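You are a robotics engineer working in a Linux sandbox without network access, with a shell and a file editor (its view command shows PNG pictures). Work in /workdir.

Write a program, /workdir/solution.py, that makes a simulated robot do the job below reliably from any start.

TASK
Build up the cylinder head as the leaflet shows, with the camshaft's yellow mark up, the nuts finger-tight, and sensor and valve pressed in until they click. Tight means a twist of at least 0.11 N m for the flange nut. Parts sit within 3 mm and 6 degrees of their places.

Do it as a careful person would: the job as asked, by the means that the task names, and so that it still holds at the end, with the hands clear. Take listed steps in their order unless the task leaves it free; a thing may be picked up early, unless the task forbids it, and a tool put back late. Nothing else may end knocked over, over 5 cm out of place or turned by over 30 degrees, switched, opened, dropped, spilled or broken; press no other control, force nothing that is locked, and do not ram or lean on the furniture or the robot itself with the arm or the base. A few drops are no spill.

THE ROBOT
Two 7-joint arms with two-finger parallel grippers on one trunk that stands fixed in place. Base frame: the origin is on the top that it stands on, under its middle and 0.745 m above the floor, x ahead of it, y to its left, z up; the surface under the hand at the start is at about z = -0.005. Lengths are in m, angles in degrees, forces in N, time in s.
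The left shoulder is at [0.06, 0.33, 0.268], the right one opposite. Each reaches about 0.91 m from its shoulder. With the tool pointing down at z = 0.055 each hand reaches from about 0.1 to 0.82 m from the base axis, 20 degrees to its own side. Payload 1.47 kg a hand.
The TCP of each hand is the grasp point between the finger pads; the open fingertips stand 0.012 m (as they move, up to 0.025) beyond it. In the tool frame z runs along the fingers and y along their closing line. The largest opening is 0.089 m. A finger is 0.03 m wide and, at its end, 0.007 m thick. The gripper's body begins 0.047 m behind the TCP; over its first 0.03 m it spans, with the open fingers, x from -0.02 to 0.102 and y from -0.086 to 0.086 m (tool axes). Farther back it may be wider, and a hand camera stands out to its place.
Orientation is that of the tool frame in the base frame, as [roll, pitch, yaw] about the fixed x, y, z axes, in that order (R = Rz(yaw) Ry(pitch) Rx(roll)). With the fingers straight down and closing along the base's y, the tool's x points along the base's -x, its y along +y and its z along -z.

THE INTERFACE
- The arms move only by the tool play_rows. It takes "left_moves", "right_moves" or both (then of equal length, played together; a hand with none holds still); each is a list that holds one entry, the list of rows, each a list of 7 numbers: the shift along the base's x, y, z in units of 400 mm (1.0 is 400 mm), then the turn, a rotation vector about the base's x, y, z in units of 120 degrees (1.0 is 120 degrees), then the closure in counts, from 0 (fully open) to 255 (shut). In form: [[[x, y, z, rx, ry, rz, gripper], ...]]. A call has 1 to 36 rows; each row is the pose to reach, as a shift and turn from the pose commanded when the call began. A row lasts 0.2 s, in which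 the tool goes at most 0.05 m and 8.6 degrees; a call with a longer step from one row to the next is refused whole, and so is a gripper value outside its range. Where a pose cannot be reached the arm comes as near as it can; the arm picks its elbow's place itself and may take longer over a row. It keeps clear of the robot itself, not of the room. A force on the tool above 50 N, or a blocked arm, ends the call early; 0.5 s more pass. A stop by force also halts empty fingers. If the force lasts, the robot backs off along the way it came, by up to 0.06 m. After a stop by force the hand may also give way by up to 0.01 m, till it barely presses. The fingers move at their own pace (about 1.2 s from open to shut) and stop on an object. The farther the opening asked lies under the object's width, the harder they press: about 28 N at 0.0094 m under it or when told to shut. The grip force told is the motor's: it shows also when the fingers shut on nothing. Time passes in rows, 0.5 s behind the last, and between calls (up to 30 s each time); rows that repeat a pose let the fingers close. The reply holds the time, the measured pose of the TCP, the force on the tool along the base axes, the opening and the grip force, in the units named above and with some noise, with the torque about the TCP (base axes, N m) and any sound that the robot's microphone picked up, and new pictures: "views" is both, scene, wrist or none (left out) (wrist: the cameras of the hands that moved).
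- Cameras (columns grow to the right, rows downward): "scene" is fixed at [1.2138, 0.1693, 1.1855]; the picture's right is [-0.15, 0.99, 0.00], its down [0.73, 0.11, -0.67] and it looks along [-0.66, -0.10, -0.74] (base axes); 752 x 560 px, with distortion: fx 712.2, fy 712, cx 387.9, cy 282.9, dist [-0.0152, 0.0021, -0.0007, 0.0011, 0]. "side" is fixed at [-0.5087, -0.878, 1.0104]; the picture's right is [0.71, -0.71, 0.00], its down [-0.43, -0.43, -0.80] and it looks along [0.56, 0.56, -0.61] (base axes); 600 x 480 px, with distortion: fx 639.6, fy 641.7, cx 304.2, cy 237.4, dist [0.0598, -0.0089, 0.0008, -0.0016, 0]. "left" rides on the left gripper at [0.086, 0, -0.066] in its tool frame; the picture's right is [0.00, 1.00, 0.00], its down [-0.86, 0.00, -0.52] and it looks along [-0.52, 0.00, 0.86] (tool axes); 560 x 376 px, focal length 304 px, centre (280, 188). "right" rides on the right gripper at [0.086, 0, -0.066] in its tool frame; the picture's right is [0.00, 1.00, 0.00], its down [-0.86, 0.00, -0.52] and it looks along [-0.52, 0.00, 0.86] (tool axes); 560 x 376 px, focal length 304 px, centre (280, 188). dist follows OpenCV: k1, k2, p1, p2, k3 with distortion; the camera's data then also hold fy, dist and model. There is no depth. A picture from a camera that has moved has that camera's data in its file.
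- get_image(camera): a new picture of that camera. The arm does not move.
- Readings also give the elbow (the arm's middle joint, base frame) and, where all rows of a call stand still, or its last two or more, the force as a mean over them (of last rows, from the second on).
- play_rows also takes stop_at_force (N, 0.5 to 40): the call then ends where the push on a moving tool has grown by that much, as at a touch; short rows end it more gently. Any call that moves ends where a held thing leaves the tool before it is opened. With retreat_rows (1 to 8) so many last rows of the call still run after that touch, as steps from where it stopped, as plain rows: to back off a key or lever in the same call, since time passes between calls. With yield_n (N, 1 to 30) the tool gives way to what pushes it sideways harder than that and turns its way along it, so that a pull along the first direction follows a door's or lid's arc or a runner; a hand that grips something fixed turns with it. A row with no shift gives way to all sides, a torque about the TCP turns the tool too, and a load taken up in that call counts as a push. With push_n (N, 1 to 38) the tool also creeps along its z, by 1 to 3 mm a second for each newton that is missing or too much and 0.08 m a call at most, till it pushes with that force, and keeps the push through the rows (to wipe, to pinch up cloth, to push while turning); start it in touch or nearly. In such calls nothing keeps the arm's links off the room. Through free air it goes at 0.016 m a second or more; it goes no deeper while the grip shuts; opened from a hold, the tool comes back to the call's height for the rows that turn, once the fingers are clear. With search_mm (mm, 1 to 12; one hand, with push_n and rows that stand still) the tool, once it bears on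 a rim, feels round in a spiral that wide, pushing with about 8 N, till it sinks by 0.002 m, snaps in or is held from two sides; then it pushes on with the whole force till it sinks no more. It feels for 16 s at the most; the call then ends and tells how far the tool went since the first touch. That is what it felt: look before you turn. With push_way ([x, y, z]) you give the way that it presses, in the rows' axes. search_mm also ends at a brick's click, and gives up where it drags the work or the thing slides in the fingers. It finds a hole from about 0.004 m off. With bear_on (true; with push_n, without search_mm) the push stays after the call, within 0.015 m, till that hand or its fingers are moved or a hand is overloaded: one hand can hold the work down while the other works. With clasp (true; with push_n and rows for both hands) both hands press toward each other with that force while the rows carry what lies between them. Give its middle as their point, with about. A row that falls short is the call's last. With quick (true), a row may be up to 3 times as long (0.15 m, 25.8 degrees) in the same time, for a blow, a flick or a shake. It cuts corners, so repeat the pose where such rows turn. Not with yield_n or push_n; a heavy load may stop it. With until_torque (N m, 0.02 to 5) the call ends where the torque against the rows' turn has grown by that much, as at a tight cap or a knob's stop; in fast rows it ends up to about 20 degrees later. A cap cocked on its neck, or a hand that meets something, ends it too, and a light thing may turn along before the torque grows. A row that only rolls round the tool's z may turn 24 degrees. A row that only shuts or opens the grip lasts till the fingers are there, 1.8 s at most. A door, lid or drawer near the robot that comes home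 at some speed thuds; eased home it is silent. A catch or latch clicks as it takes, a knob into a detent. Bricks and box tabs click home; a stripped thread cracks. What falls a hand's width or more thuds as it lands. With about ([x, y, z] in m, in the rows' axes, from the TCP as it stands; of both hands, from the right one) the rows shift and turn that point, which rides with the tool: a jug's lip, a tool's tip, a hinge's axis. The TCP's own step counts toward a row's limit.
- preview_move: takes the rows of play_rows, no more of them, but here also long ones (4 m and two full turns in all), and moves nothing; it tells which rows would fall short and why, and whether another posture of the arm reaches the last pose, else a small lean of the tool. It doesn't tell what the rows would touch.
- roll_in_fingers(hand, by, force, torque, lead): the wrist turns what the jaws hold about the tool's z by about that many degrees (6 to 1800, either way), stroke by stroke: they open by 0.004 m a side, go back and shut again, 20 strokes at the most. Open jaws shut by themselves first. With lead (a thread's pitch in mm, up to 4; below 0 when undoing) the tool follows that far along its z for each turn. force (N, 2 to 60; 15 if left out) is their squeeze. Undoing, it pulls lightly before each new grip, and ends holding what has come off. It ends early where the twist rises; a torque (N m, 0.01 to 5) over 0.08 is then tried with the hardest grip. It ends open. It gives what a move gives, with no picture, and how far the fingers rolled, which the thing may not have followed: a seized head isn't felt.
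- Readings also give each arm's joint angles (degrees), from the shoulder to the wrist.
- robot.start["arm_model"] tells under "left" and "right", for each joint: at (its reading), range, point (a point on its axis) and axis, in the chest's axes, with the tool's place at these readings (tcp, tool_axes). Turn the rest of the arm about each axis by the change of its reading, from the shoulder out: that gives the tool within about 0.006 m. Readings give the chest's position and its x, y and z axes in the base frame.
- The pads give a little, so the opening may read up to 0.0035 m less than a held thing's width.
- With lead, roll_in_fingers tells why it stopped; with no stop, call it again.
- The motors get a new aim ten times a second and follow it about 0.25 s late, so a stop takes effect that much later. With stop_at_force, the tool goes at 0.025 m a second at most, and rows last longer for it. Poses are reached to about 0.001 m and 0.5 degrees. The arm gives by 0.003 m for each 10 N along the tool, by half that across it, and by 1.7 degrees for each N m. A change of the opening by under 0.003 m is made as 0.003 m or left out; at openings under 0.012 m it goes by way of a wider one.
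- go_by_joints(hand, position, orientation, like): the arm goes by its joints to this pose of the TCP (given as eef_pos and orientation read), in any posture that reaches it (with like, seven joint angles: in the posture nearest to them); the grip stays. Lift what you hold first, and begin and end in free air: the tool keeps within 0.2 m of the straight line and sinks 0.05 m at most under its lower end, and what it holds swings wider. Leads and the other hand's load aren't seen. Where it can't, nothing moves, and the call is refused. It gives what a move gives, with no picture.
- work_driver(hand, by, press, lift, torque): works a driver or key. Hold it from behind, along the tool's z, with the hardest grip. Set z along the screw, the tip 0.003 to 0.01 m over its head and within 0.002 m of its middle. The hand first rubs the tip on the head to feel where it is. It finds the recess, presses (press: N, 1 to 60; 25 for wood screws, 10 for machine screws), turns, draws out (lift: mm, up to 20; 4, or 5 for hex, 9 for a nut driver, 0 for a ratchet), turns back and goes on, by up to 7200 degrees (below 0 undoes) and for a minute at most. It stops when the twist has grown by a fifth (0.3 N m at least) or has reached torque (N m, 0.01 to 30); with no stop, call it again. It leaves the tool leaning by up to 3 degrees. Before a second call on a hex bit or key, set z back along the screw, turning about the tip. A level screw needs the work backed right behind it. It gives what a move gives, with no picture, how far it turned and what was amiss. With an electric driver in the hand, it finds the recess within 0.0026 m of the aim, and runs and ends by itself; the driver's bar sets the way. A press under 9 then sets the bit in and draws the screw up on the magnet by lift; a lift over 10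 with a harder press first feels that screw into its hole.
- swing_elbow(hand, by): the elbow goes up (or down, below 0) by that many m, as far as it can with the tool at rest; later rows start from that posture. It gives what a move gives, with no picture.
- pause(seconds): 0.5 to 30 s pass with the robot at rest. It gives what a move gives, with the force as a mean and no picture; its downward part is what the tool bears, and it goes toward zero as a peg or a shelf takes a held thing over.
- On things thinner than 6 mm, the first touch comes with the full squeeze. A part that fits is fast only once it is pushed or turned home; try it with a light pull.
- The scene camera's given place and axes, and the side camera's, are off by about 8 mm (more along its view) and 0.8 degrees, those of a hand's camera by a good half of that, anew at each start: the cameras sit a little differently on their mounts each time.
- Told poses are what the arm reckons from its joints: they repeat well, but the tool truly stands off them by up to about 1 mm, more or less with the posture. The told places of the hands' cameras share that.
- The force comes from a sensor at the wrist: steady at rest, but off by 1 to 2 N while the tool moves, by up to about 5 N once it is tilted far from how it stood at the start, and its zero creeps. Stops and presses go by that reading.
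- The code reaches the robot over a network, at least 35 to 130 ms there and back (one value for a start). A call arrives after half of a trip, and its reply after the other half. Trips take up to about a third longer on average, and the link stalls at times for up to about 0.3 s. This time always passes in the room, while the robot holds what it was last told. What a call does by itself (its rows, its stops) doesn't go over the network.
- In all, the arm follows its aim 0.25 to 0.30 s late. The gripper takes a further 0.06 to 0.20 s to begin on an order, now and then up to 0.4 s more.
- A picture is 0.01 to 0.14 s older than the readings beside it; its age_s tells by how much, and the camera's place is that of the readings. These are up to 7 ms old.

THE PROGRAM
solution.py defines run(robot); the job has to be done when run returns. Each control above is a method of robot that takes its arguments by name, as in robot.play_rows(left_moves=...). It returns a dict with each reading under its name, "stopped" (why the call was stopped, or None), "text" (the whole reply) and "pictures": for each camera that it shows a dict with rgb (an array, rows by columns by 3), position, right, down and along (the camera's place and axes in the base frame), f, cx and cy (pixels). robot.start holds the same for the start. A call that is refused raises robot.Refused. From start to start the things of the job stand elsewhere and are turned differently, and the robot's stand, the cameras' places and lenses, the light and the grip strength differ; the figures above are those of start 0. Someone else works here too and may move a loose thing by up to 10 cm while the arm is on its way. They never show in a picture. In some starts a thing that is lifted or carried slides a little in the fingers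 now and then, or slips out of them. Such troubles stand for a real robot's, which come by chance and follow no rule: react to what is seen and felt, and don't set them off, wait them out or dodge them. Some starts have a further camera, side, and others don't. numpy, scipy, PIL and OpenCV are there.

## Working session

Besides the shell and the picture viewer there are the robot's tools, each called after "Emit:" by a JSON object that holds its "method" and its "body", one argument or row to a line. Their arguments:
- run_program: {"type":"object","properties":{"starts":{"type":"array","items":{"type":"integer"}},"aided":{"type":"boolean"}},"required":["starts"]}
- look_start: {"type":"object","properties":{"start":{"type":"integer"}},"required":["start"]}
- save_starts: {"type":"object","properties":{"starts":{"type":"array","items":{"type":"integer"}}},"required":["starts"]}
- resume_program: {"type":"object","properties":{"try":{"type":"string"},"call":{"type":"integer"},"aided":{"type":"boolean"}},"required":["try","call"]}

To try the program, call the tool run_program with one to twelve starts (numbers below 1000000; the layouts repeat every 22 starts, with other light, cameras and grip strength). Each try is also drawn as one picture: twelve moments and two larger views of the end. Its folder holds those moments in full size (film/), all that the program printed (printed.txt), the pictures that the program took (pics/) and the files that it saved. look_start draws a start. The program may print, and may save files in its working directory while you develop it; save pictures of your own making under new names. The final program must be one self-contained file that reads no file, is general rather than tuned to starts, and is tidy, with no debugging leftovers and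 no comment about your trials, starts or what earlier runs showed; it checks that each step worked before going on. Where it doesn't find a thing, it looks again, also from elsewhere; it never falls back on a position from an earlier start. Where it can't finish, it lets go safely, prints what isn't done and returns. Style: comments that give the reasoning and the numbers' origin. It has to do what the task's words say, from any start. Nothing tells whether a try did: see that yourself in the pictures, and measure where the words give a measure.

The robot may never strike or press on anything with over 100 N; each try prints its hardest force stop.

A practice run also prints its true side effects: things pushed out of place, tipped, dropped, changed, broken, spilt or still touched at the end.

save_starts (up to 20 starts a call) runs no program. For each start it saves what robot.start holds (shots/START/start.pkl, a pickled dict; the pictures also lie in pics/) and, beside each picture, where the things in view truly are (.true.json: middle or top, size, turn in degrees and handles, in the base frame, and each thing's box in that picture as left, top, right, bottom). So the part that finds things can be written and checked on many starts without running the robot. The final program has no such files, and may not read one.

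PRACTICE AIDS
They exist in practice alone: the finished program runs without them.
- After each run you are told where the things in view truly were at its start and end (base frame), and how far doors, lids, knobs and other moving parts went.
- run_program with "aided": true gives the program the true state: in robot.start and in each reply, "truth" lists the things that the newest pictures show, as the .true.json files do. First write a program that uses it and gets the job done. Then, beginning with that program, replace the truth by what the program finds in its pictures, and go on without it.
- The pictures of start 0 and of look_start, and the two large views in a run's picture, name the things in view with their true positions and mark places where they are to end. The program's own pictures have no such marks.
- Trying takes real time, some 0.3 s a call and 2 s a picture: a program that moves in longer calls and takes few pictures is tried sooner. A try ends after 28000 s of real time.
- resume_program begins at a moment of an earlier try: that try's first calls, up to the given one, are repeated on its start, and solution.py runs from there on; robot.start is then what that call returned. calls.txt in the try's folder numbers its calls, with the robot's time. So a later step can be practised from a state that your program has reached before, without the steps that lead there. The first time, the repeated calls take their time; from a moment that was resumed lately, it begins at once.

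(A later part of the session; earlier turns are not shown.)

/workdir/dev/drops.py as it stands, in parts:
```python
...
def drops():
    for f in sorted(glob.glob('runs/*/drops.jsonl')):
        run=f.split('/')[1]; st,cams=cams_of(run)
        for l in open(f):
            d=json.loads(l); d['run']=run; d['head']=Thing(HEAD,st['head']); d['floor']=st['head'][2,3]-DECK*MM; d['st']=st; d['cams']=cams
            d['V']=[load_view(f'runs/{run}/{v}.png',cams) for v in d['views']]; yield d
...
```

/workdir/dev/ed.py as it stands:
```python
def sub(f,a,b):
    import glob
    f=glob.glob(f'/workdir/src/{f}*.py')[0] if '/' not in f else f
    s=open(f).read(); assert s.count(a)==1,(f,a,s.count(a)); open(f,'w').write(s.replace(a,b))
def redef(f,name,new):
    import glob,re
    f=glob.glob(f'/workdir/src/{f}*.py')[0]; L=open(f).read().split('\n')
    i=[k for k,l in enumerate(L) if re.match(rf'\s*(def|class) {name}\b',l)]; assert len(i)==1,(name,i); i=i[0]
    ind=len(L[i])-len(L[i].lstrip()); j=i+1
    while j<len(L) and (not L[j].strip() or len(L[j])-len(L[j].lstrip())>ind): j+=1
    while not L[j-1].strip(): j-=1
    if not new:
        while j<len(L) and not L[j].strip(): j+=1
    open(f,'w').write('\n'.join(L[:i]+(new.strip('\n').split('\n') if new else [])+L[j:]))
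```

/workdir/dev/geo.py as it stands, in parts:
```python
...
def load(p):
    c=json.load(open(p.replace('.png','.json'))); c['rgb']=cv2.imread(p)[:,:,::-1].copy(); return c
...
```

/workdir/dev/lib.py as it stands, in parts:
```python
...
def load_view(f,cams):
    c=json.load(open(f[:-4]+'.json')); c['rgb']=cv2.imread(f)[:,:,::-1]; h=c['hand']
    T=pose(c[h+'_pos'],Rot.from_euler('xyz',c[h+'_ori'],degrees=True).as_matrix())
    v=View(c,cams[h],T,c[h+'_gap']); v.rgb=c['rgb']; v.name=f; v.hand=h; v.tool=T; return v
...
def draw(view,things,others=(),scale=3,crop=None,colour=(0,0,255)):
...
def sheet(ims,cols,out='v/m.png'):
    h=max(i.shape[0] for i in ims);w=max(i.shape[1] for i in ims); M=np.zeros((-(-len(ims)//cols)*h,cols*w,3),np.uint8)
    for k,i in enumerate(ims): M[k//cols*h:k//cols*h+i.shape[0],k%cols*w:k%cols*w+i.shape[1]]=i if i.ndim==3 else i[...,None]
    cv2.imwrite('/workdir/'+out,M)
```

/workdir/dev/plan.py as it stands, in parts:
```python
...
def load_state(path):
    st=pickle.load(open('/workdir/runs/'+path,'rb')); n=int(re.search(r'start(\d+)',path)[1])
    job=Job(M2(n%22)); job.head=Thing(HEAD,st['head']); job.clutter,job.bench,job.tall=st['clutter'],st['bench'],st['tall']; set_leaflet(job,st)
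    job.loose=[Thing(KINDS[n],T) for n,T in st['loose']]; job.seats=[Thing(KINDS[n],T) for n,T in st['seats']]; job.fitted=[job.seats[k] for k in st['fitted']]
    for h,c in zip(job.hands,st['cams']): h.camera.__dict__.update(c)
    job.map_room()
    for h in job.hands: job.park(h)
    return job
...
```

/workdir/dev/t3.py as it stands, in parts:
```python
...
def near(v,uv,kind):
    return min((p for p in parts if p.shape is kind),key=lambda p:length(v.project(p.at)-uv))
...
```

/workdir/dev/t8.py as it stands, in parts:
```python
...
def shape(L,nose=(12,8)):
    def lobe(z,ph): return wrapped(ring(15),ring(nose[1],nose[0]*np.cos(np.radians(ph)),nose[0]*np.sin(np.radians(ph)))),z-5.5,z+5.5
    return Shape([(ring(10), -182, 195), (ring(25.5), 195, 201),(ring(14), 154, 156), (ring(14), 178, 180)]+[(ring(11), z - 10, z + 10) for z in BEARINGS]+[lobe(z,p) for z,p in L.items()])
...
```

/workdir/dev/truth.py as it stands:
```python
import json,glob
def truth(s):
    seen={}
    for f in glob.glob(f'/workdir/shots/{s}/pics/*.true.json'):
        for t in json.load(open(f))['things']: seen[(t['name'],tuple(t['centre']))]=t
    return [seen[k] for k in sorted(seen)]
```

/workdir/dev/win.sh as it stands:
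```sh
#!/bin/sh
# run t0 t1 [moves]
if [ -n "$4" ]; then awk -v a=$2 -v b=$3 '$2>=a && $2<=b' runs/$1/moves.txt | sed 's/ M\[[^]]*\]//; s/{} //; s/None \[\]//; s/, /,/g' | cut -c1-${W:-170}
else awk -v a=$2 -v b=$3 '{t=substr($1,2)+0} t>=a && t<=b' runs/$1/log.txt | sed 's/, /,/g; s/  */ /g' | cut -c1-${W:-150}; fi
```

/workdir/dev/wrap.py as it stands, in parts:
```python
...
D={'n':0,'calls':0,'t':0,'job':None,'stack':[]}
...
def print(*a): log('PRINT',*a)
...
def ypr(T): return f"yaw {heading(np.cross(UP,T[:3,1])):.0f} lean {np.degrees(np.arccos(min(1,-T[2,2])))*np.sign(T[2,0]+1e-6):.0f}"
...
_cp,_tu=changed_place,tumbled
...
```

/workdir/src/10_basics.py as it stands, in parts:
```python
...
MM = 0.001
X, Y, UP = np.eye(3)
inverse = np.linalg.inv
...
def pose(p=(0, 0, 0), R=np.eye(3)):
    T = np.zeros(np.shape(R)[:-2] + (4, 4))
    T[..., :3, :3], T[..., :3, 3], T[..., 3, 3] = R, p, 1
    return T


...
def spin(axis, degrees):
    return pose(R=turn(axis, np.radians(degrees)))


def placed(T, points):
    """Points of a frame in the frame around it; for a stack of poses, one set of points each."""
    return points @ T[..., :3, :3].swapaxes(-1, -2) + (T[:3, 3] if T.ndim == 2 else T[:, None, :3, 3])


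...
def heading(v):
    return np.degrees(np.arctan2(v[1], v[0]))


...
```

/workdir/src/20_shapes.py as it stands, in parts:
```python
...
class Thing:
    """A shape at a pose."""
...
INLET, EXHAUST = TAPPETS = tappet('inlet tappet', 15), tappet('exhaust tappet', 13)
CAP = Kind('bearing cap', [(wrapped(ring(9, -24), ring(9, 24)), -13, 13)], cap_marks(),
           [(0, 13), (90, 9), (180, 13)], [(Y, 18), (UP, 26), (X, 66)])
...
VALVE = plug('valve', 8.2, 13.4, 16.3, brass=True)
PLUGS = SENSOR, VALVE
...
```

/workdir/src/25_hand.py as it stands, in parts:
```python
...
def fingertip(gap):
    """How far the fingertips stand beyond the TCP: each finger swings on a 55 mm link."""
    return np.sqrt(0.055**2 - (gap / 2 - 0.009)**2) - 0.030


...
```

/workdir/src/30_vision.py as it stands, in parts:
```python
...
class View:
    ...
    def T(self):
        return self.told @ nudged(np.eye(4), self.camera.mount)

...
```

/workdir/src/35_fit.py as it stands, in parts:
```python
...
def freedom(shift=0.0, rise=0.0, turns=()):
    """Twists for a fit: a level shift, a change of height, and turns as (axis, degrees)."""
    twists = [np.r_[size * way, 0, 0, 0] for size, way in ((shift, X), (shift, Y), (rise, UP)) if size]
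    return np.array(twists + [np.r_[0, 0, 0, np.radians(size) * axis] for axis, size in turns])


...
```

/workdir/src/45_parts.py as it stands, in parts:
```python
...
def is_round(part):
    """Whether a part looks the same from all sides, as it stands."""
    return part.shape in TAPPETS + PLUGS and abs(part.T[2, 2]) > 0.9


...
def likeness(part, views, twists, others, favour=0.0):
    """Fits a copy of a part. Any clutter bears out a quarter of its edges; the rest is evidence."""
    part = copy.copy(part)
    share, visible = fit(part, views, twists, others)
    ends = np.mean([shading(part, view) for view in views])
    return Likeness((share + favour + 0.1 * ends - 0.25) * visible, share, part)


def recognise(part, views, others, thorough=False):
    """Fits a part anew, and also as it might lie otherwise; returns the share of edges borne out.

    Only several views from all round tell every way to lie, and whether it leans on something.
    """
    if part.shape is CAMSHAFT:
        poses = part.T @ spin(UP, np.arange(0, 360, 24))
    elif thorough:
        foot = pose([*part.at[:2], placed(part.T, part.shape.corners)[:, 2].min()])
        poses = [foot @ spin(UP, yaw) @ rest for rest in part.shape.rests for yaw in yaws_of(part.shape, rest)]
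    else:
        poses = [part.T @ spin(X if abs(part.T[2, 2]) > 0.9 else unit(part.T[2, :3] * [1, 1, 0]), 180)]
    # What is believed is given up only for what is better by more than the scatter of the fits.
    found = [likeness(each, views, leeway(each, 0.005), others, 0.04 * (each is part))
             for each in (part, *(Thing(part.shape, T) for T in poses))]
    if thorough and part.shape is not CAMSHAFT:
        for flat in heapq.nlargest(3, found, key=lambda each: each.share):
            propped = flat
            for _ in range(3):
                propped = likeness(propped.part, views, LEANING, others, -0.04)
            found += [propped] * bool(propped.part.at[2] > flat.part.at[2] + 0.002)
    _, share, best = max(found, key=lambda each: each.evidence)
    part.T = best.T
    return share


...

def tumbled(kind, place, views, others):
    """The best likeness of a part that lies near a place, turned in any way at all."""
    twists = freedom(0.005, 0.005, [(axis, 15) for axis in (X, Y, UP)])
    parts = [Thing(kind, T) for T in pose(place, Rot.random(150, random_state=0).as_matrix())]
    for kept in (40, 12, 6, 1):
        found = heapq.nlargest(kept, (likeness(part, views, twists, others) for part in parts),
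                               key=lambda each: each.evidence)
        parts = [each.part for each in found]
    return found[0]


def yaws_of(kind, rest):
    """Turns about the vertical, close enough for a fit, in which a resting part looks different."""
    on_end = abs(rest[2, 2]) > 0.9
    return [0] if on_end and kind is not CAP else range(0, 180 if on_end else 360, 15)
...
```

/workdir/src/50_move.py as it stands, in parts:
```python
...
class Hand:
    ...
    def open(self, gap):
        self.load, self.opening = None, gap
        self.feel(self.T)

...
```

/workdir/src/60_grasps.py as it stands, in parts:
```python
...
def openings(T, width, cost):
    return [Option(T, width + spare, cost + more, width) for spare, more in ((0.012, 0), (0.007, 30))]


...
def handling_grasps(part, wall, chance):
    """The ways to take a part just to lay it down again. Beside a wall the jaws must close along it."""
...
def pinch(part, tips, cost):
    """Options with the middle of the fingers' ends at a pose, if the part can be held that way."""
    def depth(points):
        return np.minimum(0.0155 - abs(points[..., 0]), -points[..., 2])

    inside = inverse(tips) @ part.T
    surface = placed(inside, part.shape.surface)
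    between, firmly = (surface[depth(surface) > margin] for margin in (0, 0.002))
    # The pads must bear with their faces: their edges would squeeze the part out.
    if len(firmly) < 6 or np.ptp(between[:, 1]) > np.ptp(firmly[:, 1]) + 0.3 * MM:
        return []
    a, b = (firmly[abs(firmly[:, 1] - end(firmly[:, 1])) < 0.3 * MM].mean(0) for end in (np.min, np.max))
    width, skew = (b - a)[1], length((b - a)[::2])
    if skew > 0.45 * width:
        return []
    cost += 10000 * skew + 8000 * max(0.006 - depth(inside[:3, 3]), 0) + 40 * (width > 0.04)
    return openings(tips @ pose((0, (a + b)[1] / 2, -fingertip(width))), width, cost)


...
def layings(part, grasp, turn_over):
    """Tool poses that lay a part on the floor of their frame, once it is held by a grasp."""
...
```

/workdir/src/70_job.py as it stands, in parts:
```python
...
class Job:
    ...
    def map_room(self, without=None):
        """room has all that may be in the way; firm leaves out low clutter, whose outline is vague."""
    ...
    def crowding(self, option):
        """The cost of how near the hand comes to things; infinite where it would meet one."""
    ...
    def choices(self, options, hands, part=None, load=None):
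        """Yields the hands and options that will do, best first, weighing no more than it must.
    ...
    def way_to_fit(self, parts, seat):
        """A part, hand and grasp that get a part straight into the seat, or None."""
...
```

```bash
cd /workdir; sed -n 88,190p src/20_shapes.py; cat > dev/t24.py <<'E'
# lists the best handling grasps for a part: args run kind
exec(open('dev/drops.py').read())
for run in ARGS:
  job=load_state(run+'/state00.pkl')
  for part in job.loose:
    if part.shape not in PLUGS: continue
    job.fitted=job.seats[:18+(part.shape is VALVE)]; keep=job.loose; job.loose=[p for p in keep if p.shape in PLUGS]
    seat=job.seats[18+(part.shape is VALVE)]
    w=job.way_to_fit([part],seat); rel=inverse(job.head.T)@part.T
    print(run,part.shape.name,(rel[:3,3]*1e3).round(),'yaw',round(heading(rel[:3,2])),'direct' if w else 'SHIFT')
    if not w:
        job.map_room(without=part)
        o=handling_grasps(part,heading(job.head.T[:,0]),job.chance); o=[g for g in o if layings(part,g,False)]
        for h,g in itertools.islice(job.choices(o,job.hands,part),5):
            c=placed(inverse(g.T@pose(fingertip(g.width)*UP)),part.at)*1e3
            print('    ',h.side,ypr(g.T),'w %.1f open %.0f cost %.0f crowd %.0f'%(g.width*1e3,g.opening*1e3,g.cost,job.crowding(g)),'centre',c.round(1))
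    job.loose=keep
E
sed -i 's/^exec(open(.dev\/drops.py.).read())$/exec(open("dev\/drops.py").read()); import builtins; print=builtins.print/' dev/t24.py; timeout 300 python dev/t24.py 040_start59 037_start37
```

```text
        return self.shape is other.shape and length((self.at - other.at)[:2]) < 0.008

    def hides(self, points, eye):
        back = inverse(self.T)
        return self.shape.hides(placed(back, points), placed(back, eye))


# The head's frame: origin in the middle of its deck, x away from the robot, y along the camshaft.
DECK = 98.5
BOLT_HOLES = np.array([(x, y, 0) for x in (-42, 42) for y in (-145, -45, 45, 145)])
INLET_BORES, EXHAUST_BORES = (-101, -65, 65, 101), (-137, -30, 30, 137)
BEARINGS = (0, 167, -167)
STUDS = [(x, y) for y in BEARINGS for x in (-24, 24)]
SENSOR_BOSS, VALVE_BOSS = (-44, 83), (-44, -83)
PEDESTALS = [(box(33, 9, 0, y), 0, 42) for y in BEARINGS]
HEAD_BULK = Shape([(box(68, 184), -DECK, 0)] + PEDESTALS)
# The casting stands clear of the bench on two bolted rails.
HEAD = Shape(
    [(box(69, 184), -75, 0)] + PEDESTALS + [(ring(3.9, x, y, 12), 42, 78) for x, y in STUDS]
    + [(box(87, 18, 0, y), -DECK, 5 - DECK) for y in (-127, 127)]
    + [(ring(6, x, y, 6), -DECK, 11 - DECK) for x in (-78, 78) for y in (-127, 127)]
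    + [(ring(18, 0, y), 0, 14) for y in INLET_BORES]
    + [(ring(16.2, 0, y), 0, 14) for y in EXHAUST_BORES]
    + [(ring(13.5, *VALVE_BOSS), 0, 18), (ring(10.5, *SENSOR_BOSS), 0, 18)],
    [circle(radius, 0, x, y) for x, y, _ in BOLT_HOLES for radius in (5.2, 10)])

# The robot's feet are the arms' flanges and the camera post's base and bracket. With the arms'
# columns and the flat plates under them, they make its stand.
FOOT_PRISMS = [(ring(63, 60, 330), -8, 12), (ring(63, 60, -330), -8, 12),
               (ring(55), -10, 60), (box(90, 27, -15), 60, 105)]
FEET = Thing(Shape(FOOT_PRISMS), pose())
STAND = Thing(Shape(FOOT_PRISMS + [(outline + (60, y), -8, top) for y in (330, -330)
                                   for outline, top in ((box(87, 80), -2), (ring(46), 240))]), pose())


class Kind(Shape):
    """A kind of part. Its frame has z up, as it is fitted, and the origin on its axis.

    rests: the ways it can lie, the usual one first; each a turn about x, the origin's height
           and perhaps a roll about its own axis.
    spans: the directions along which the jaws can close on it, each with its width.
    """

    def __init__(self, name, prisms, marks, rests, spans, brass=False):
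        super().__init__(prisms, marks)
        self.name, self.brass = name, brass
        self.rests = [pose(height * MM * UP) @ spin(X, tip) @ spin(UP, sum(roll))
                      for tip, height, *roll in rests]
        self.spans = [(direction, width * MM) for direction, width in spans]
        self.surface = np.concatenate([
            level(dotted(a, b), z) for outline, low, high in self.prisms
            for a, b in itertools.pairwise(closed(outline)) for z, in [*dotted([low], [high]), [high]]])


def around(width, angles):
    return [(turn(UP, np.radians(angle)) @ X, width) for angle in angles]


def tappet(name, radius):
    """A bucket with chamfered ends and a shallow recess below."""
    return Kind(name, [(ring(radius), -12.3, 12.3)], [circle(radius - 0.7, z) for z in (-13, 13)],
                [(0, 13), (90, radius), (180, 13)], around(2 * radius, range(0, 180, 15)) + [(UP, 26)])


def plug(name, spigot, body, half, brass):
    """A spigot with a green sealing ring, a body, and a black connector on top."""
    return Kind(name, [(ring(spigot), -half - 16.7, -half), (ring(body), -half, half - 1.2),
                       (ring(7.7), half, half + 12.4)],
                [circle(spigot - 1.2, -half - 18), circle(spigot, -half - 6), circle(spigot, -half - 4),
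                 circle(body - 1.2, half)], [(90, body), (180, half + 12.4), (0, half + 18)],
                [(X, 2 * body), (UP, 2 * half + 30.4)], brass)


def cap_marks():
    """The stud holes, the arch on either side, and the lines across the underside beside it."""
    arch = ring(11.5)[:13]
    return ([circle(4.6, z, x) for x in (-24, 24) for z in (-13, 13)]
            + [np.insert(arch, 1, y, 1) - 13 * UP for y in (-9, 9)]
            + [np.array([(x, -9, -13), (x, 9, -13)]) for x in (-19, -11.5, 11.5, 19)])


def lobe(z, phase):
    nose = 14 * np.cos(np.radians(phase)), 14 * np.sin(np.radians(phase))
    return wrapped(ring(15), ring(6, *nose)), z - 5.5, z + 5.5


INLET, EXHAUST = TAPPETS = tappet('inlet tappet', 15), tappet('exhaust tappet', 13)
CAP = Kind('bearing cap', [(wrapped(ring(9, -24), ring(9, 24)), -13, 13)], cap_marks(),
           [(0, 13), (90, 9), (180, 13)], [(Y, 18), (UP, 26), (X, 66)])
NUT = Kind('flange nut', [(ring(8.5), -6, -4), (ring(7.5, corners=6), -4, 6)],
           [circle(4.2, z) for z in (-6, 6)], [(0, 6), (100, 7.6), (95, 8.1, 30), (180, 6)],
           around(13, (30, 90, 150)) + [(X, 17)], brass=True)
SENSOR = plug('sensor', 5.9, 10.7, 11.1, brass=False)
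VALVE = plug('valve', 8.2, 13.4, 16.3, brass=True)
PLUGS = SENSOR, VALVE
# The camshaft's z runs from the middle journal to the sprocket, and its y toward the yellow mark.
LOBES = {-137: 225, -101: 315, -65: 45, -30: 315, 30: 225, 65: 135, 101: 45, 137: 135}
CAMSHAFT = Kind('camshaft', [(ring(10), -182, 195), (ring(25.5), 195, 201),
                             (ring(14), 154, 156), (ring(14), 178, 180)]
                + [(ring(11.4), z - 10, z + 10) for z in BEARINGS]
                + [lobe(z, phase) for z, phase in LOBES.items()], [], [], [])


040_start59 sensor [ 81.  94. -88.] yaw 101 SHIFT
     left yaw 12 lean 19 w 21.0 open 33 cost 120 crowd 0 centre [-22.1  -0.6   3.5]
     left yaw 1 lean 0 w 38.3 open 50 cost 127 crowd 2 centre [-21.3  -7.4  -2.7]
     left yaw 1 lean 6 w 52.6 open 65 cost 114 crowd 18 centre [-11.8  -1.9   0.3]
     right yaw 12 lean 19 w 21.0 open 33 cost 120 crowd 0 centre [-22.1  -0.6   3.5]
     left yaw 1 lean 8 w 52.4 open 64 cost 115 crowd 20 centre [-9.1 -2.   0.8]
040_start59 valve [ 87. 415. -85.] yaw 114 direct
037_start37 sensor [ 80.  94. -88.] yaw 102 SHIFT
     left yaw 13 lean 19 w 21.0 open 33 cost 120 crowd 1 centre [-22.1  -0.6   3.5]
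     right yaw 13 lean 19 w 21.0 open 33 cost 120 crowd 1 centre [-22.1  -0.6   3.5]
     left yaw 1 lean 8 w 52.4 open 64 cost 115 crowd 29 centre [-9.1 -1.9  0.8]
     left yaw -167 lean -30 w 21.0 open 33 cost 140 crowd 0 centre [14.8  0.6  7.7]
     left yaw 1 lean 22 w 52.6 open 65 cost 118 crowd 28 centre [-7.4 -1.8  0. ]
037_start37 valve [ 87. 415. -85.] yaw 114 direct
```

```bash
cd /workdir; cat dev/x40.py; for f in runs/03[4-9]_start*/log.txt runs/040_start*/log.txt; do awk -v F=${f:5:11} '/\] pick /{split($1,a,"["); t=a[2]; k=$4} /INJECT/{inj=1} /left the tool/{split($1,a,"["); if(!inj) print F, k, a[2]-t, $3, $5,$6; inj=0} /Setback/{inj=0}' $f; done | column -c 200
```

```text
P_DROP=.2
def _run(robot):
    job=D['job']=Job(robot); job.persist(job.begin,attempts=3)
    rng=np.random.default_rng(int(abs(job.head.at[0])*1e7)); S={'when':None}
    def drop(hand):
        log('INJECT',S['when'],hand.load.shape.name,mm(hand.held.at)); S['when']=None; at=hand.held.at; hand.open(hand.gap+.012); raise Lost('injected drop',at)
    _go,_cl,_call=Hand.go_by_joints,Job.check_load,Hand.call
    def go(hand,goal):
        if hand.load and S['when']=='way':
            _go(hand,hand.joints+(goal-hand.joints)*rng.uniform(.15,.6)); drop(hand)
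        return _go(hand,goal)
    def cl(job,hand):
        _cl(job,hand)
        if S['when']=='lift':
            with contextlib.suppress(Failed):
                if job.room.from_things(hand.T[:3,3])>.075: hand.move(raised(hand.T,.02)@spin(Y,20*(abs(hand.T[2,2])>.9)))
            drop(hand)
        if S['when']=='hover' and 'bring' in D['stack']:
            with contextlib.suppress(Failed):
                hand.move(pose([*rng.uniform(-.014,.014,2),0])@hand.T); hand.lower(raised(hand.T,-rng.uniform(0,.025)),.005)
            if hand.load: drop(hand)
            raise Lost('injected drop',hand.T[:3,3])
    def call(h,control,**k):
        r=_call(h,control,**k)
        if control=='roll_in_fingers' and S['short'] and h.gap>.012: raise StopIteration
        return r
    _ti=Job.tighten
    def ti(job,hand,T):
        z=hand.T[2,3]
        try: _ti(job,hand,T)
        except StopIteration: log('   short nut sank',mm(z-hand.T[2,3])); job.let_go(hand,hand.gap)
    Hand.go_by_joints,Job.check_load,Hand.call,Job.tighten=go,cl,call,ti
    for n,seat in enumerate(job.seats):
        S['short']=n>12
        S['when']=rng.choice(['lift','way','hover'],p=[.15,.35,.5]) if rng.uniform()<P_DROP*(1.8 if n>8 else .8) and D['t']<500+115*n and seat.shape is not CAMSHAFT else None
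        if D['t']>3000: log('PRINT out of dev time at',n); break
        if not job.persist(job.install,seat,attempts=6):
            log('PRINT GAVE UP',seat.shape.name)
            if seat not in job.fitted: job.fitted.append(seat)
    job.persist(job.put_back,attempts=2)
    job.tour(job.at_work or job.hands[0],[job.head.T@looking_at((0,0,.03),.33,0,10)])
    log('PRINT tilts',[t['tilt'] for t in D['truth'] or []])
    job.persist(job.finish)

_cp2=changed_place
def changed_place(*a):
    p,s=_cp2(*a); return p,s+.12bash: column: command not found
```

```bash
cd /workdir; grep -h "CHANGE\|TUMBLED" runs/040_start{34,42,67,35}/log.txt | cut -c1-190 | head -40; cat dev/f.sh
```

```text
[1141 c648]    CHANGE v110 v137 4 4 [363.6, -23.4, 141.8] score 0.45 true [('bearing ', [387.0, -25.0, 149.0], 0)]
[1160 c658]    TUMBLED bearing cap v141 4 [360.9, -29.2, 141.2] tilt 78 share 0.27
[1036 c492]    CHANGE v072 v106 4 4 [318.5, 256.5, 105.9] score 0.92 true [('exhaust ', [316.0, 255.0, 104.0], 163)]
[1054 c501]    TUMBLED exhaust tappet v110 4 [315.6, 254.9, 103.0] tilt 165 share 0.48
[1754 c814]    CHANGE v146 v173 4 4 [382.1, 235.2, 137.9] score 0.42 true [('bearing ', [395.0, 227.0, 119.0], 90)]
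[1770 c823]    TUMBLED bearing cap v177 4 [372.9, 234.0, 129.5] tilt 71 share 0.27
[2086 c938]    CHANGE v146 v210 4 4 [382.0, 231.2, 137.9] score 0.42 true [('bearing ', [395.0, 226.0, 119.0], 90)]
[2103 c947]    TUMBLED bearing cap v214 4 [371.9, 237.3, 125.0] tilt 85 share 0.28
[2523 c1111]    CHANGE v146 v270 4 4 [382.1, 235.2, 137.9] score 0.42 true [('bearing ', [395.0, 226.0, 119.0], 90)]
[2542 c1120]    TUMBLED bearing cap v274 4 [372.9, 230.2, 122.7] tilt 97 share 0.31
[2902 c1257]    CHANGE v146 v327 4 4 [382.1, 235.2, 137.9] score 0.41 true [('bearing ', [395.0, 226.0, 119.0], 90)]
[2918 c1266]    TUMBLED bearing cap v331 4 [389.2, 232.9, 138.4] tilt 58 share 0.25
[3260 c1406]    CHANGE v146 v384 4 4 [382.0, 231.2, 137.9] score 0.40 true [('bearing ', [395.0, 226.0, 119.0], 90)]
[3276 c1415]    TUMBLED bearing cap v388 4 [371.2, 234.9, 123.1] tilt 90 share 0.32
[3607 c1553]    CHANGE v146 v441 4 4 [382.0, 231.2, 137.9] score 0.41 true [('bearing ', [395.0, 226.0, 119.0], 90)]
[3622 c1562]    TUMBLED bearing cap v445 4 [382.0, 227.5, 129.8] tilt 74 share 0.29
[3956 c1703]    CHANGE v146 v498 4 4 [382.0, 231.2, 137.9] score 0.41 true [('bearing ', [395.0, 226.0, 119.0], 90)]
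[3971 c1712]    TUMBLED bearing cap v502 4 [379.2, 228.1, 127.6] tilt 99 share 0.28
[4293 c1848]    CHANGE v146 v555 4 4 [382.0, 231.2, 137.9] score 0.41 true [('bearing ', [395.0, 226.0, 119.0], 90)]
[4309 c1857]    TUMBLED bearing cap v559 4 [373.2, 229.5, 122.4] tilt 81 share 0.31
[1436 c665]    CHANGE v095 v134 4 4 [353.7, -111.7, 98.8] score 0.16 true [('bearing ', [355.0, -99.0, 146.0], 0)]
[1464 c677]    TUMBLED bearing cap v138 4 [355.3, -103.6, 101.8] tilt 92 share 0.48
[412 c194]    CHANGE v038 v060 4 4 [375.1, -93.1, 112.0] score 0.74 true [('inlet ta', [377.0, -92.0, 119.0], 48)]
[442 c206]    TUMBLED inlet tappet v064 4 [377.1, -92.1, 119.5] tilt 47 share 0.58
[848 c376]    CHANGE v038 v101 4 4 [371.2, 74.9, 112.0] score 0.81 true [('inlet ta', [369.0, 71.0, 119.0], 50)]
[868 c385]    TUMBLED inlet tappet v105 4 [368.5, 71.2, 119.8] tilt 50 share 0.54
#!/bin/sh
sh /workdir/dev/win.sh ${R:-040}_start$1 $2 $3 | grep -v 'fit \|  gap\| gap \|install\|STATE\|OTHER\|missing {} odd \[\]' | sed 's/ c[0-9]*\]/]/; s/stopped in row.*//; s/{.stop_at_force.: 5}//; s/PRINT Setback: //; s/flange //; s/bearing //; s/ tappet//; s/recognise/rec/' | uniq -f1 | cut -c1-120; echo
```

```bash
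cd /workdir; for f in runs/03[4-9]_start*/log.txt runs/040_start*/log.txt; do awk -v F=${f:5:11} '/\] pick /{split($1,a,"["); k=$4} / gap /{split($1,a,"["); t=a[2]} /slipped out/{split($1,a,"["); s=a[2]-t; want=1} /\] search/{if(want) print F, k, s, $6; want=0}' $f; done | paste - - - -
```

```text
034_start18 inlet 192 46.3]	034_start18 exhaust 5 224.3]	034_start18 bearing 9 85.3]	034_start18 bearing 50 46.7]
034_start18 bearing 5 244.7]	034_start18 flange 5 194.8]	035_start13 sensor 67 246.3]	035_start8/ exhaust 27 79.9]
037_start22 flange 3 161.9]	037_start22 sensor 6 253.2]	037_start23 exhaust 36 46.4]	037_start23 sensor 3 95.9]
037_start24 sensor 7 247.5]	037_start25 inlet 254 49.0]	037_start25 inlet 3 228.9]	037_start26 inlet 1 80.2]
037_start26 exhaust 3 205.4]	037_start28 bearing 51 52.8]	037_start29 inlet 8 28.7]	037_start29 inlet 2 158.9]
037_start29 exhaust 5 205.3]	037_start33 inlet 57 50.6]	040_start31 flange 83 47.1]	040_start36 inlet 9 122.4]
040_start36 inlet 5 53.7]	040_start36 exhaust 90 46.4]	040_start36 exhaust 76 46.8]	040_start41 exhaust 76 49.9]
040_start41 exhaust 4 190.0]	040_start41 flange 3 51.5]	040_start42 bearing 13 29.2]	040_start43 inlet 10 46.8]
040_start43 exhaust 5 64.3]			
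```

```bash
cd /workdir; cp -r src src_bak_ctx12; cat > /tmp/e1.py <<'E'
exec(open('dev/ed.py').read())
sub('60',"""    between, firmly = (surface[depth(surface) > margin] for margin in (0, 0.002))
""","""    near, between, firmly = (surface[depth(surface) > margin] for margin in (-0.002, 0, 0.002))
""")
sub('60',"""    return openings(tips @ pose((0, (a""","""    # A finger that only just passes something, to bear on a ledge behind it, is likely to miss.
    cost += 150 * (np.ptp(near[:, 1]) > width + 0.006)
    return openings(tips @ pose((0, (a""")
sub('45',"""    else:
        poses = [part.T @ spin(X if""","""    elif part.shape in TAPPETS and not is_round(part):
        poses = []
    else:
        poses = [part.T @ spin(X if""")
redef('45','tumbled','''
def tumbled(kind, place, views, others):
    """The best likeness of a part that lies across a place, turned in any way at all."""
    twists = freedom(0.005, 0.005, [(axis, 15) for axis in (X, Y, UP)])
    count, chance = 600 if kind is CAP else 200, np.random.default_rng()
    within = chance.uniform(-0.35, 0.35, (count, 3)) * np.ptp(kind.corners, axis=0)
    parts = [Thing(kind, pose(place, R) @ pose(point))
             for R, point in zip(Rot.random(count).as_matrix(), within)]
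    for kept in (count // 4, 30, 12, 6, 1):
        found = heapq.nlargest(kept, (likeness(part, views, twists, others) for part in parts),
                               key=lambda each: each.evidence)
        parts = [each.part for each in found]
    return found[0]
''')
E
python /tmp/e1.py; cat > dev/t25.py <<'E'
exec(open('dev/drops.py').read()); import builtins; print=builtins.print; D['quiet']=1
cases=[('040_start34',141,CAP,[363.6,-23.4,141.8],[387,-25,149]),('040_start42',177,CAP,[382.1,235.2,137.9],[395,227,119]),('040_start42',110,EXHAUST,[318.5,256.5,105.9],[316,255,104]),('040_start67',138,CAP,[353.7,-111.7,98.8],[355,-99,146]),('040_start35',64,INLET,[375.1,-93.1,112],[377,-92,119])]
ims=[]
for run,n,kind,p,tr in cases:
    job=load_state(run+'/state00.pkl'); cams={h.side:h.camera for h in job.hands}
    V=[load_view(f'runs/{run}/v{i:03d}.png',cams) for i in range(n,n+4)]; k=json.load(open(f'runs/{run}/v{n:03d}.json'))['fitted']
    t=time.time(); b=_tu(kind,np.array(p)*MM,V,[job.head]+job.seats[:k]); print(run,kind.name,'share %.2f ev %.0f'%(b.share,b.evidence),(b.part.at*1e3-tr).round(),round(time.time()-t))
    ims+=[draw(v,[b.part],crop=70) for v in V[:2]]
sheet(ims,5)
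E
timeout 500 python dev/t25.py; grep -n "def sheet" -A8 dev/lib.py
```

```text
27:def sheet(ims,cols,out='v/m.png'):
28-    h=max(i.shape[0] for i in ims);w=max(i.shape[1] for i in ims); M=np.zeros((-(-len(ims)//cols)*h,cols*w,3),np.uint8)
29-    for k,i in enumerate(ims): M[k//cols*h:k//cols*h+i.shape[0],k%cols*w:k%cols*w+i.shape[1]]=i if i.ndim==3 else i[...,None]
30-    cv2.imwrite('/workdir/'+out,M)Traceback (most recent call last):
  File "/workdir/dev/t25.py", line 1, in <module>
    exec(open('dev/drops.py').read()); import builtins; print=builtins.print; D['quiet']=1
                                                                              ^
NameError: name 'D' is not defined
```

```bash
cd /workdir; sed -i "s/; D\['quiet'\]=1//; s/_tu(/tumbled(/" dev/t25.py; export OMP_NUM_THREADS=1; (timeout 300 python dev/t24.py 040_start59 037_start37 > /tmp/t24.txt 2>&1 &) ; timeout 500 python dev/t25.py; cat /tmp/t24.txt
```

```text
040_start34 bearing cap share 0.34 ev 256 [-0.  0.  0.] 59
040_start42 bearing cap share 0.40 ev 250 [ 0. -0.  1.] 53
040_start42 exhaust tappet share 0.48 ev 483 [-0. -0. -1.] 14
040_start67 bearing cap share 0.44 ev 180 [  3.  -5. -52.] 43
040_start35 inlet tappet share 0.58 ev 762 [ 0. -0.  0.] 13
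040_start59 sensor [ 81.  94. -88.] yaw 101 SHIFT
     left yaw 1 lean 6 w 52.6 open 65 cost 114 crowd 18 centre [-11.8  -1.9   0.3]
     left yaw 1 lean 8 w 52.4 open 64 cost 115 crowd 20 centre [-9.1 -2.   0.8]
     right yaw 1 lean 6 w 52.6 open 65 cost 114 crowd 18 centre [-11.8  -1.9   0.3]
     right yaw 1 lean 8 w 52.4 open 64 cost 115 crowd 20 centre [-9.1 -2.   0.8]
     left yaw 1 lean 22 w 52.6 open 65 cost 128 crowd 24 centre [-7.4 -1.9 -0. ]
040_start59 valve [ 87. 415. -85.] yaw 114 direct
037_start37 sensor [ 80.  94. -88.] yaw 102 SHIFT
     left yaw 1 lean 8 w 52.4 open 64 cost 115 crowd 29 centre [-9.1 -1.9  0.8]
     left yaw 1 lean 22 w 52.6 open 65 cost 118 crowd 28 centre [-7.4 -1.8  0. ]
     right yaw 1 lean 8 w 52.4 open 64 cost 115 crowd 29 centre [-9.1 -1.9  0.8]
     right yaw 1 lean 22 w 52.6 open 65 cost 118 crowd 28 centre [-7.4 -1.8  0. ]
     left yaw 13 lean 6 w 51.3 open 63 cost 117 crowd 45 centre [-16.5  -2.1   0.6]
037_start37 valve [ 87. 415. -85.] yaw 114 direct
```

```bash
cd /workdir; diff -rq src src_bak_ctx12; sh dev/f.sh 39 0 1500 | grep -n -i "lay_down" -B4 -A8 | head -70
```

```text
Files src/45_parts.py and src_bak_ctx12/45_parts.py differ
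Files src/60_grasps.py and src_bak_ctx12/60_grasps.py differ
39-[612] preview left hand would fall short: row 1,2,3,4,5,6,7,8,9,10,11,12,13,14,15,16 (row 1: the arm would meet the robo
40-[612] the arm cannot go straight there.
41-[612] pick exhaust [149.6,350.7,11.5] left yaw 14 lean -39 w 25.7 open 37.7
42-[646] rec exhaust v072 tilt 0 true ([-0.2,0.2,-0.5],0) share 0.64 moved [0.6,0.1,0.0] 0.0 deg 
43:[656] lay_down [503.2,56.3,29.5] yaw -106 lean -39
44-[664] play_rows  z 32.4 F [-0.2,0.6,0.6] 
45-[684] INSPECT exhaust v074 4 [502.8,82.4,10.8] tilt 0 true share 0.06 moved [-7.2,2.4,0.0] 0.0 deg 
46-[684] the exhaust did not stay where it was laid.
47-[684] search [502.8,82.4,10.8]
48-[724] INSPECT exhaust v082 4 [504.9,56.7,11.5] tilt 0 true ([1.1,-0.7,-0.5],0) share 0.55 moved [-0.7,0.2,0.0] 0.0 deg 
49-[724] pick exhaust [504.9,56.7,11.5] left yaw -105 lean 0 w 26.0 open 38.0
50-[737] rec exhaust v086 tilt 0 true ([1.7,-0.3,-0.5],0) share 0.67 moved [-0.5,-0.5,0.0] 0.0 deg 
51-[760] play_rows  z 152.2 F [-1.0,0.3,0.2] 
52-[763] play_rows {'push_n': 7,'search_mm': 4} z 138.1 F [-0.5,0.8,0.8] 
53-[763] brought yaw 89 lean 0 off [-1.2,0.2,0.8] J [34.0,-22.0,2.0,154.0,1.0,47.0,124.0]
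54-[785] pick camshaft [199.7,73.4,37.4] left yaw -96 lean 10 w 22.8 open 34.8
55-[793] rec camshaft v093 tilt 90 true share 0.61 moved [0.5,0.2,0.3] 1.3 deg mark -1.2
56:[803] lay_down [233.5,522.6,33.3] yaw 180 lean -10
57-[830] play_rows  z 34.4 F [-0.4,0.1,-6.5] 
58-[833] pick camshaft [230.0,520.0,18.5] left yaw -0 lean 2 w 31.0 open 43.0
59-[841] rec camshaft v095 tilt 88 true share 0.71 moved [1.0,0.2,0.1] 0.6 deg mark -3.0
60-[885] the camshaft has shifted in the fingers.
61:[885] lay_down [277.0,520.2,30.7] yaw 0 lean 1
62-[908] pick camshaft [230.0,520.0,18.5] left yaw 180 lean 1 w 31.0 open 43.0
63-[917] rec camshaft v098 tilt 88 true share 0.60 moved [-2.3,1.4,0.1] 6.1 deg mark -7.1
64-[954] brought yaw -91 lean 2 off [-0.3,-0.3,-0.5] J [43.0,-12.0,3.0,144.0,4.0,46.0,-48.0]
65-[980] pick cap [227.5,-285.8,11.5] left yaw -93 lean 0 w 18.0 open 30.0
66-[988] rec cap v106 tilt 0 true ([0.5,0.1,-0.5],0) share 0.61 moved [-1.0,-0.3,0.0] 0.1 deg 
67-[1012] play_rows  z 215.2 F [-0.9,0.7,-0.4] 
68-[1032] brought yaw 179 lean 0 off [-0.8,-0.1,0.6] J [48.0,-6.0,3.0,132.0,1.0,54.0,-131.0]
69-[1037] pick cap [100.2,-199.5,11.5] left yaw 77 lean -11 w 18.0 open 30.0
70-[1052] rec cap v109 tilt 0 true ([-0.5,-2.9,-0.5],0) share 0.64 moved [-0.7,2.4,0.0] 0.1 deg 
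71:[1062] lay_down [510.3,81.1,27.9] yaw 77 lean -11
72-[1064] INJECT way cap [124.8,-225.5,54.4]
73-[1065] injected drop.
74-[1065] search [124.8,-225.5,54.4]
75-[1116] INSPECT cap v114 4 [119.0,-233.9,11.5] tilt 0 true ([-1.0,-1.1,-0.5],0) share 0.47 moved [0.1,0.3,0.0] 0.5 deg 
76-[1116] pick cap [377.1,-199.1,11.5] right yaw -106 lean -16 w 65.7 open 77.7
77-[1143] rec cap v118 tilt 0 true ([-0.6,0.1,-0.5],0) share 0.61 moved [-0.5,-1.0,0.0] 0.1 deg 
78:[1153] lay_down [520.6,29.1,23.5] yaw -46 lean -16
79-[1183] INSPECT cap v120 4 [510.1,40.7,11.5] tilt 0 true ([-1.1,-0.7,-0.5],0) share 0.56 moved [0.1,0.7,0.0] 0.1 deg 
80-[1183] pick cap [510.1,40.7,11.5] right yaw 41 lean 0 w 18.0 open 30.0
81-[1196] rec cap v124 tilt 0 true ([-1.2,-0.9,-0.5],0) share 0.60 moved [0.2,0.2,0.0] 0.5 deg 
82-[1220] play_rows  z 180.5 F [-0.4,-0.3,0.7] 
83-[1220] brought yaw 179 lean 0 off [0.2,-0.1,0.5] J [61.0,21.0,2.0,98.0,-1.0,61.0,-116.0]
84-[1226] pick cap [119.0,-233.9,11.5] right yaw 84 lean -41 w 18.0 open 30.0
85-[1238] rec cap v127 tilt 0 true ([-0.6,-1.8,-0.5],0) share 0.61 moved [-0.4,0.7,0.0] 0.4 deg 
86:[1247] lay_down [353.4,-367.6,29.5] yaw -66 lean -41
87-[1276] INSPECT cap v129 4 [349.5,-357.2,11.5] tilt 0 true ([-0.5,-0.8,-0.5],0) share 0.51 moved [-0.5,2.8,0.0] 0.2 deg 
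88-[1276] pick cap [349.5,-357.2,11.5] right yaw 114 lean 0 w 18.0 open 30.0
89-[1287] rec cap v133 tilt 0 true ([-0.5,-0.9,-0.5],0) share 0.57 moved [0.0,0.1,0.0] 0.6 deg 
90-[1313] play_rows  z 180.4 F [-0.1,0.2,0.6] 
91-[1313] brought yaw -1 lean 0 off [0.0,0.2,0.4] J [31.0,-29.0,2.0,152.0,1.0,57.0,34.0]
92-[1344] pick nut [424.3,-244.6,4.5] right yaw -102 lean 0 w 13.0 open 25.0
93-[1358] rec nut v140 tilt 0 true share 0.63 moved [0.0,-1.2,0.0] 8.1 deg 
94-[1378] INJECT hover nut [294.4,13.6,199.9]
```

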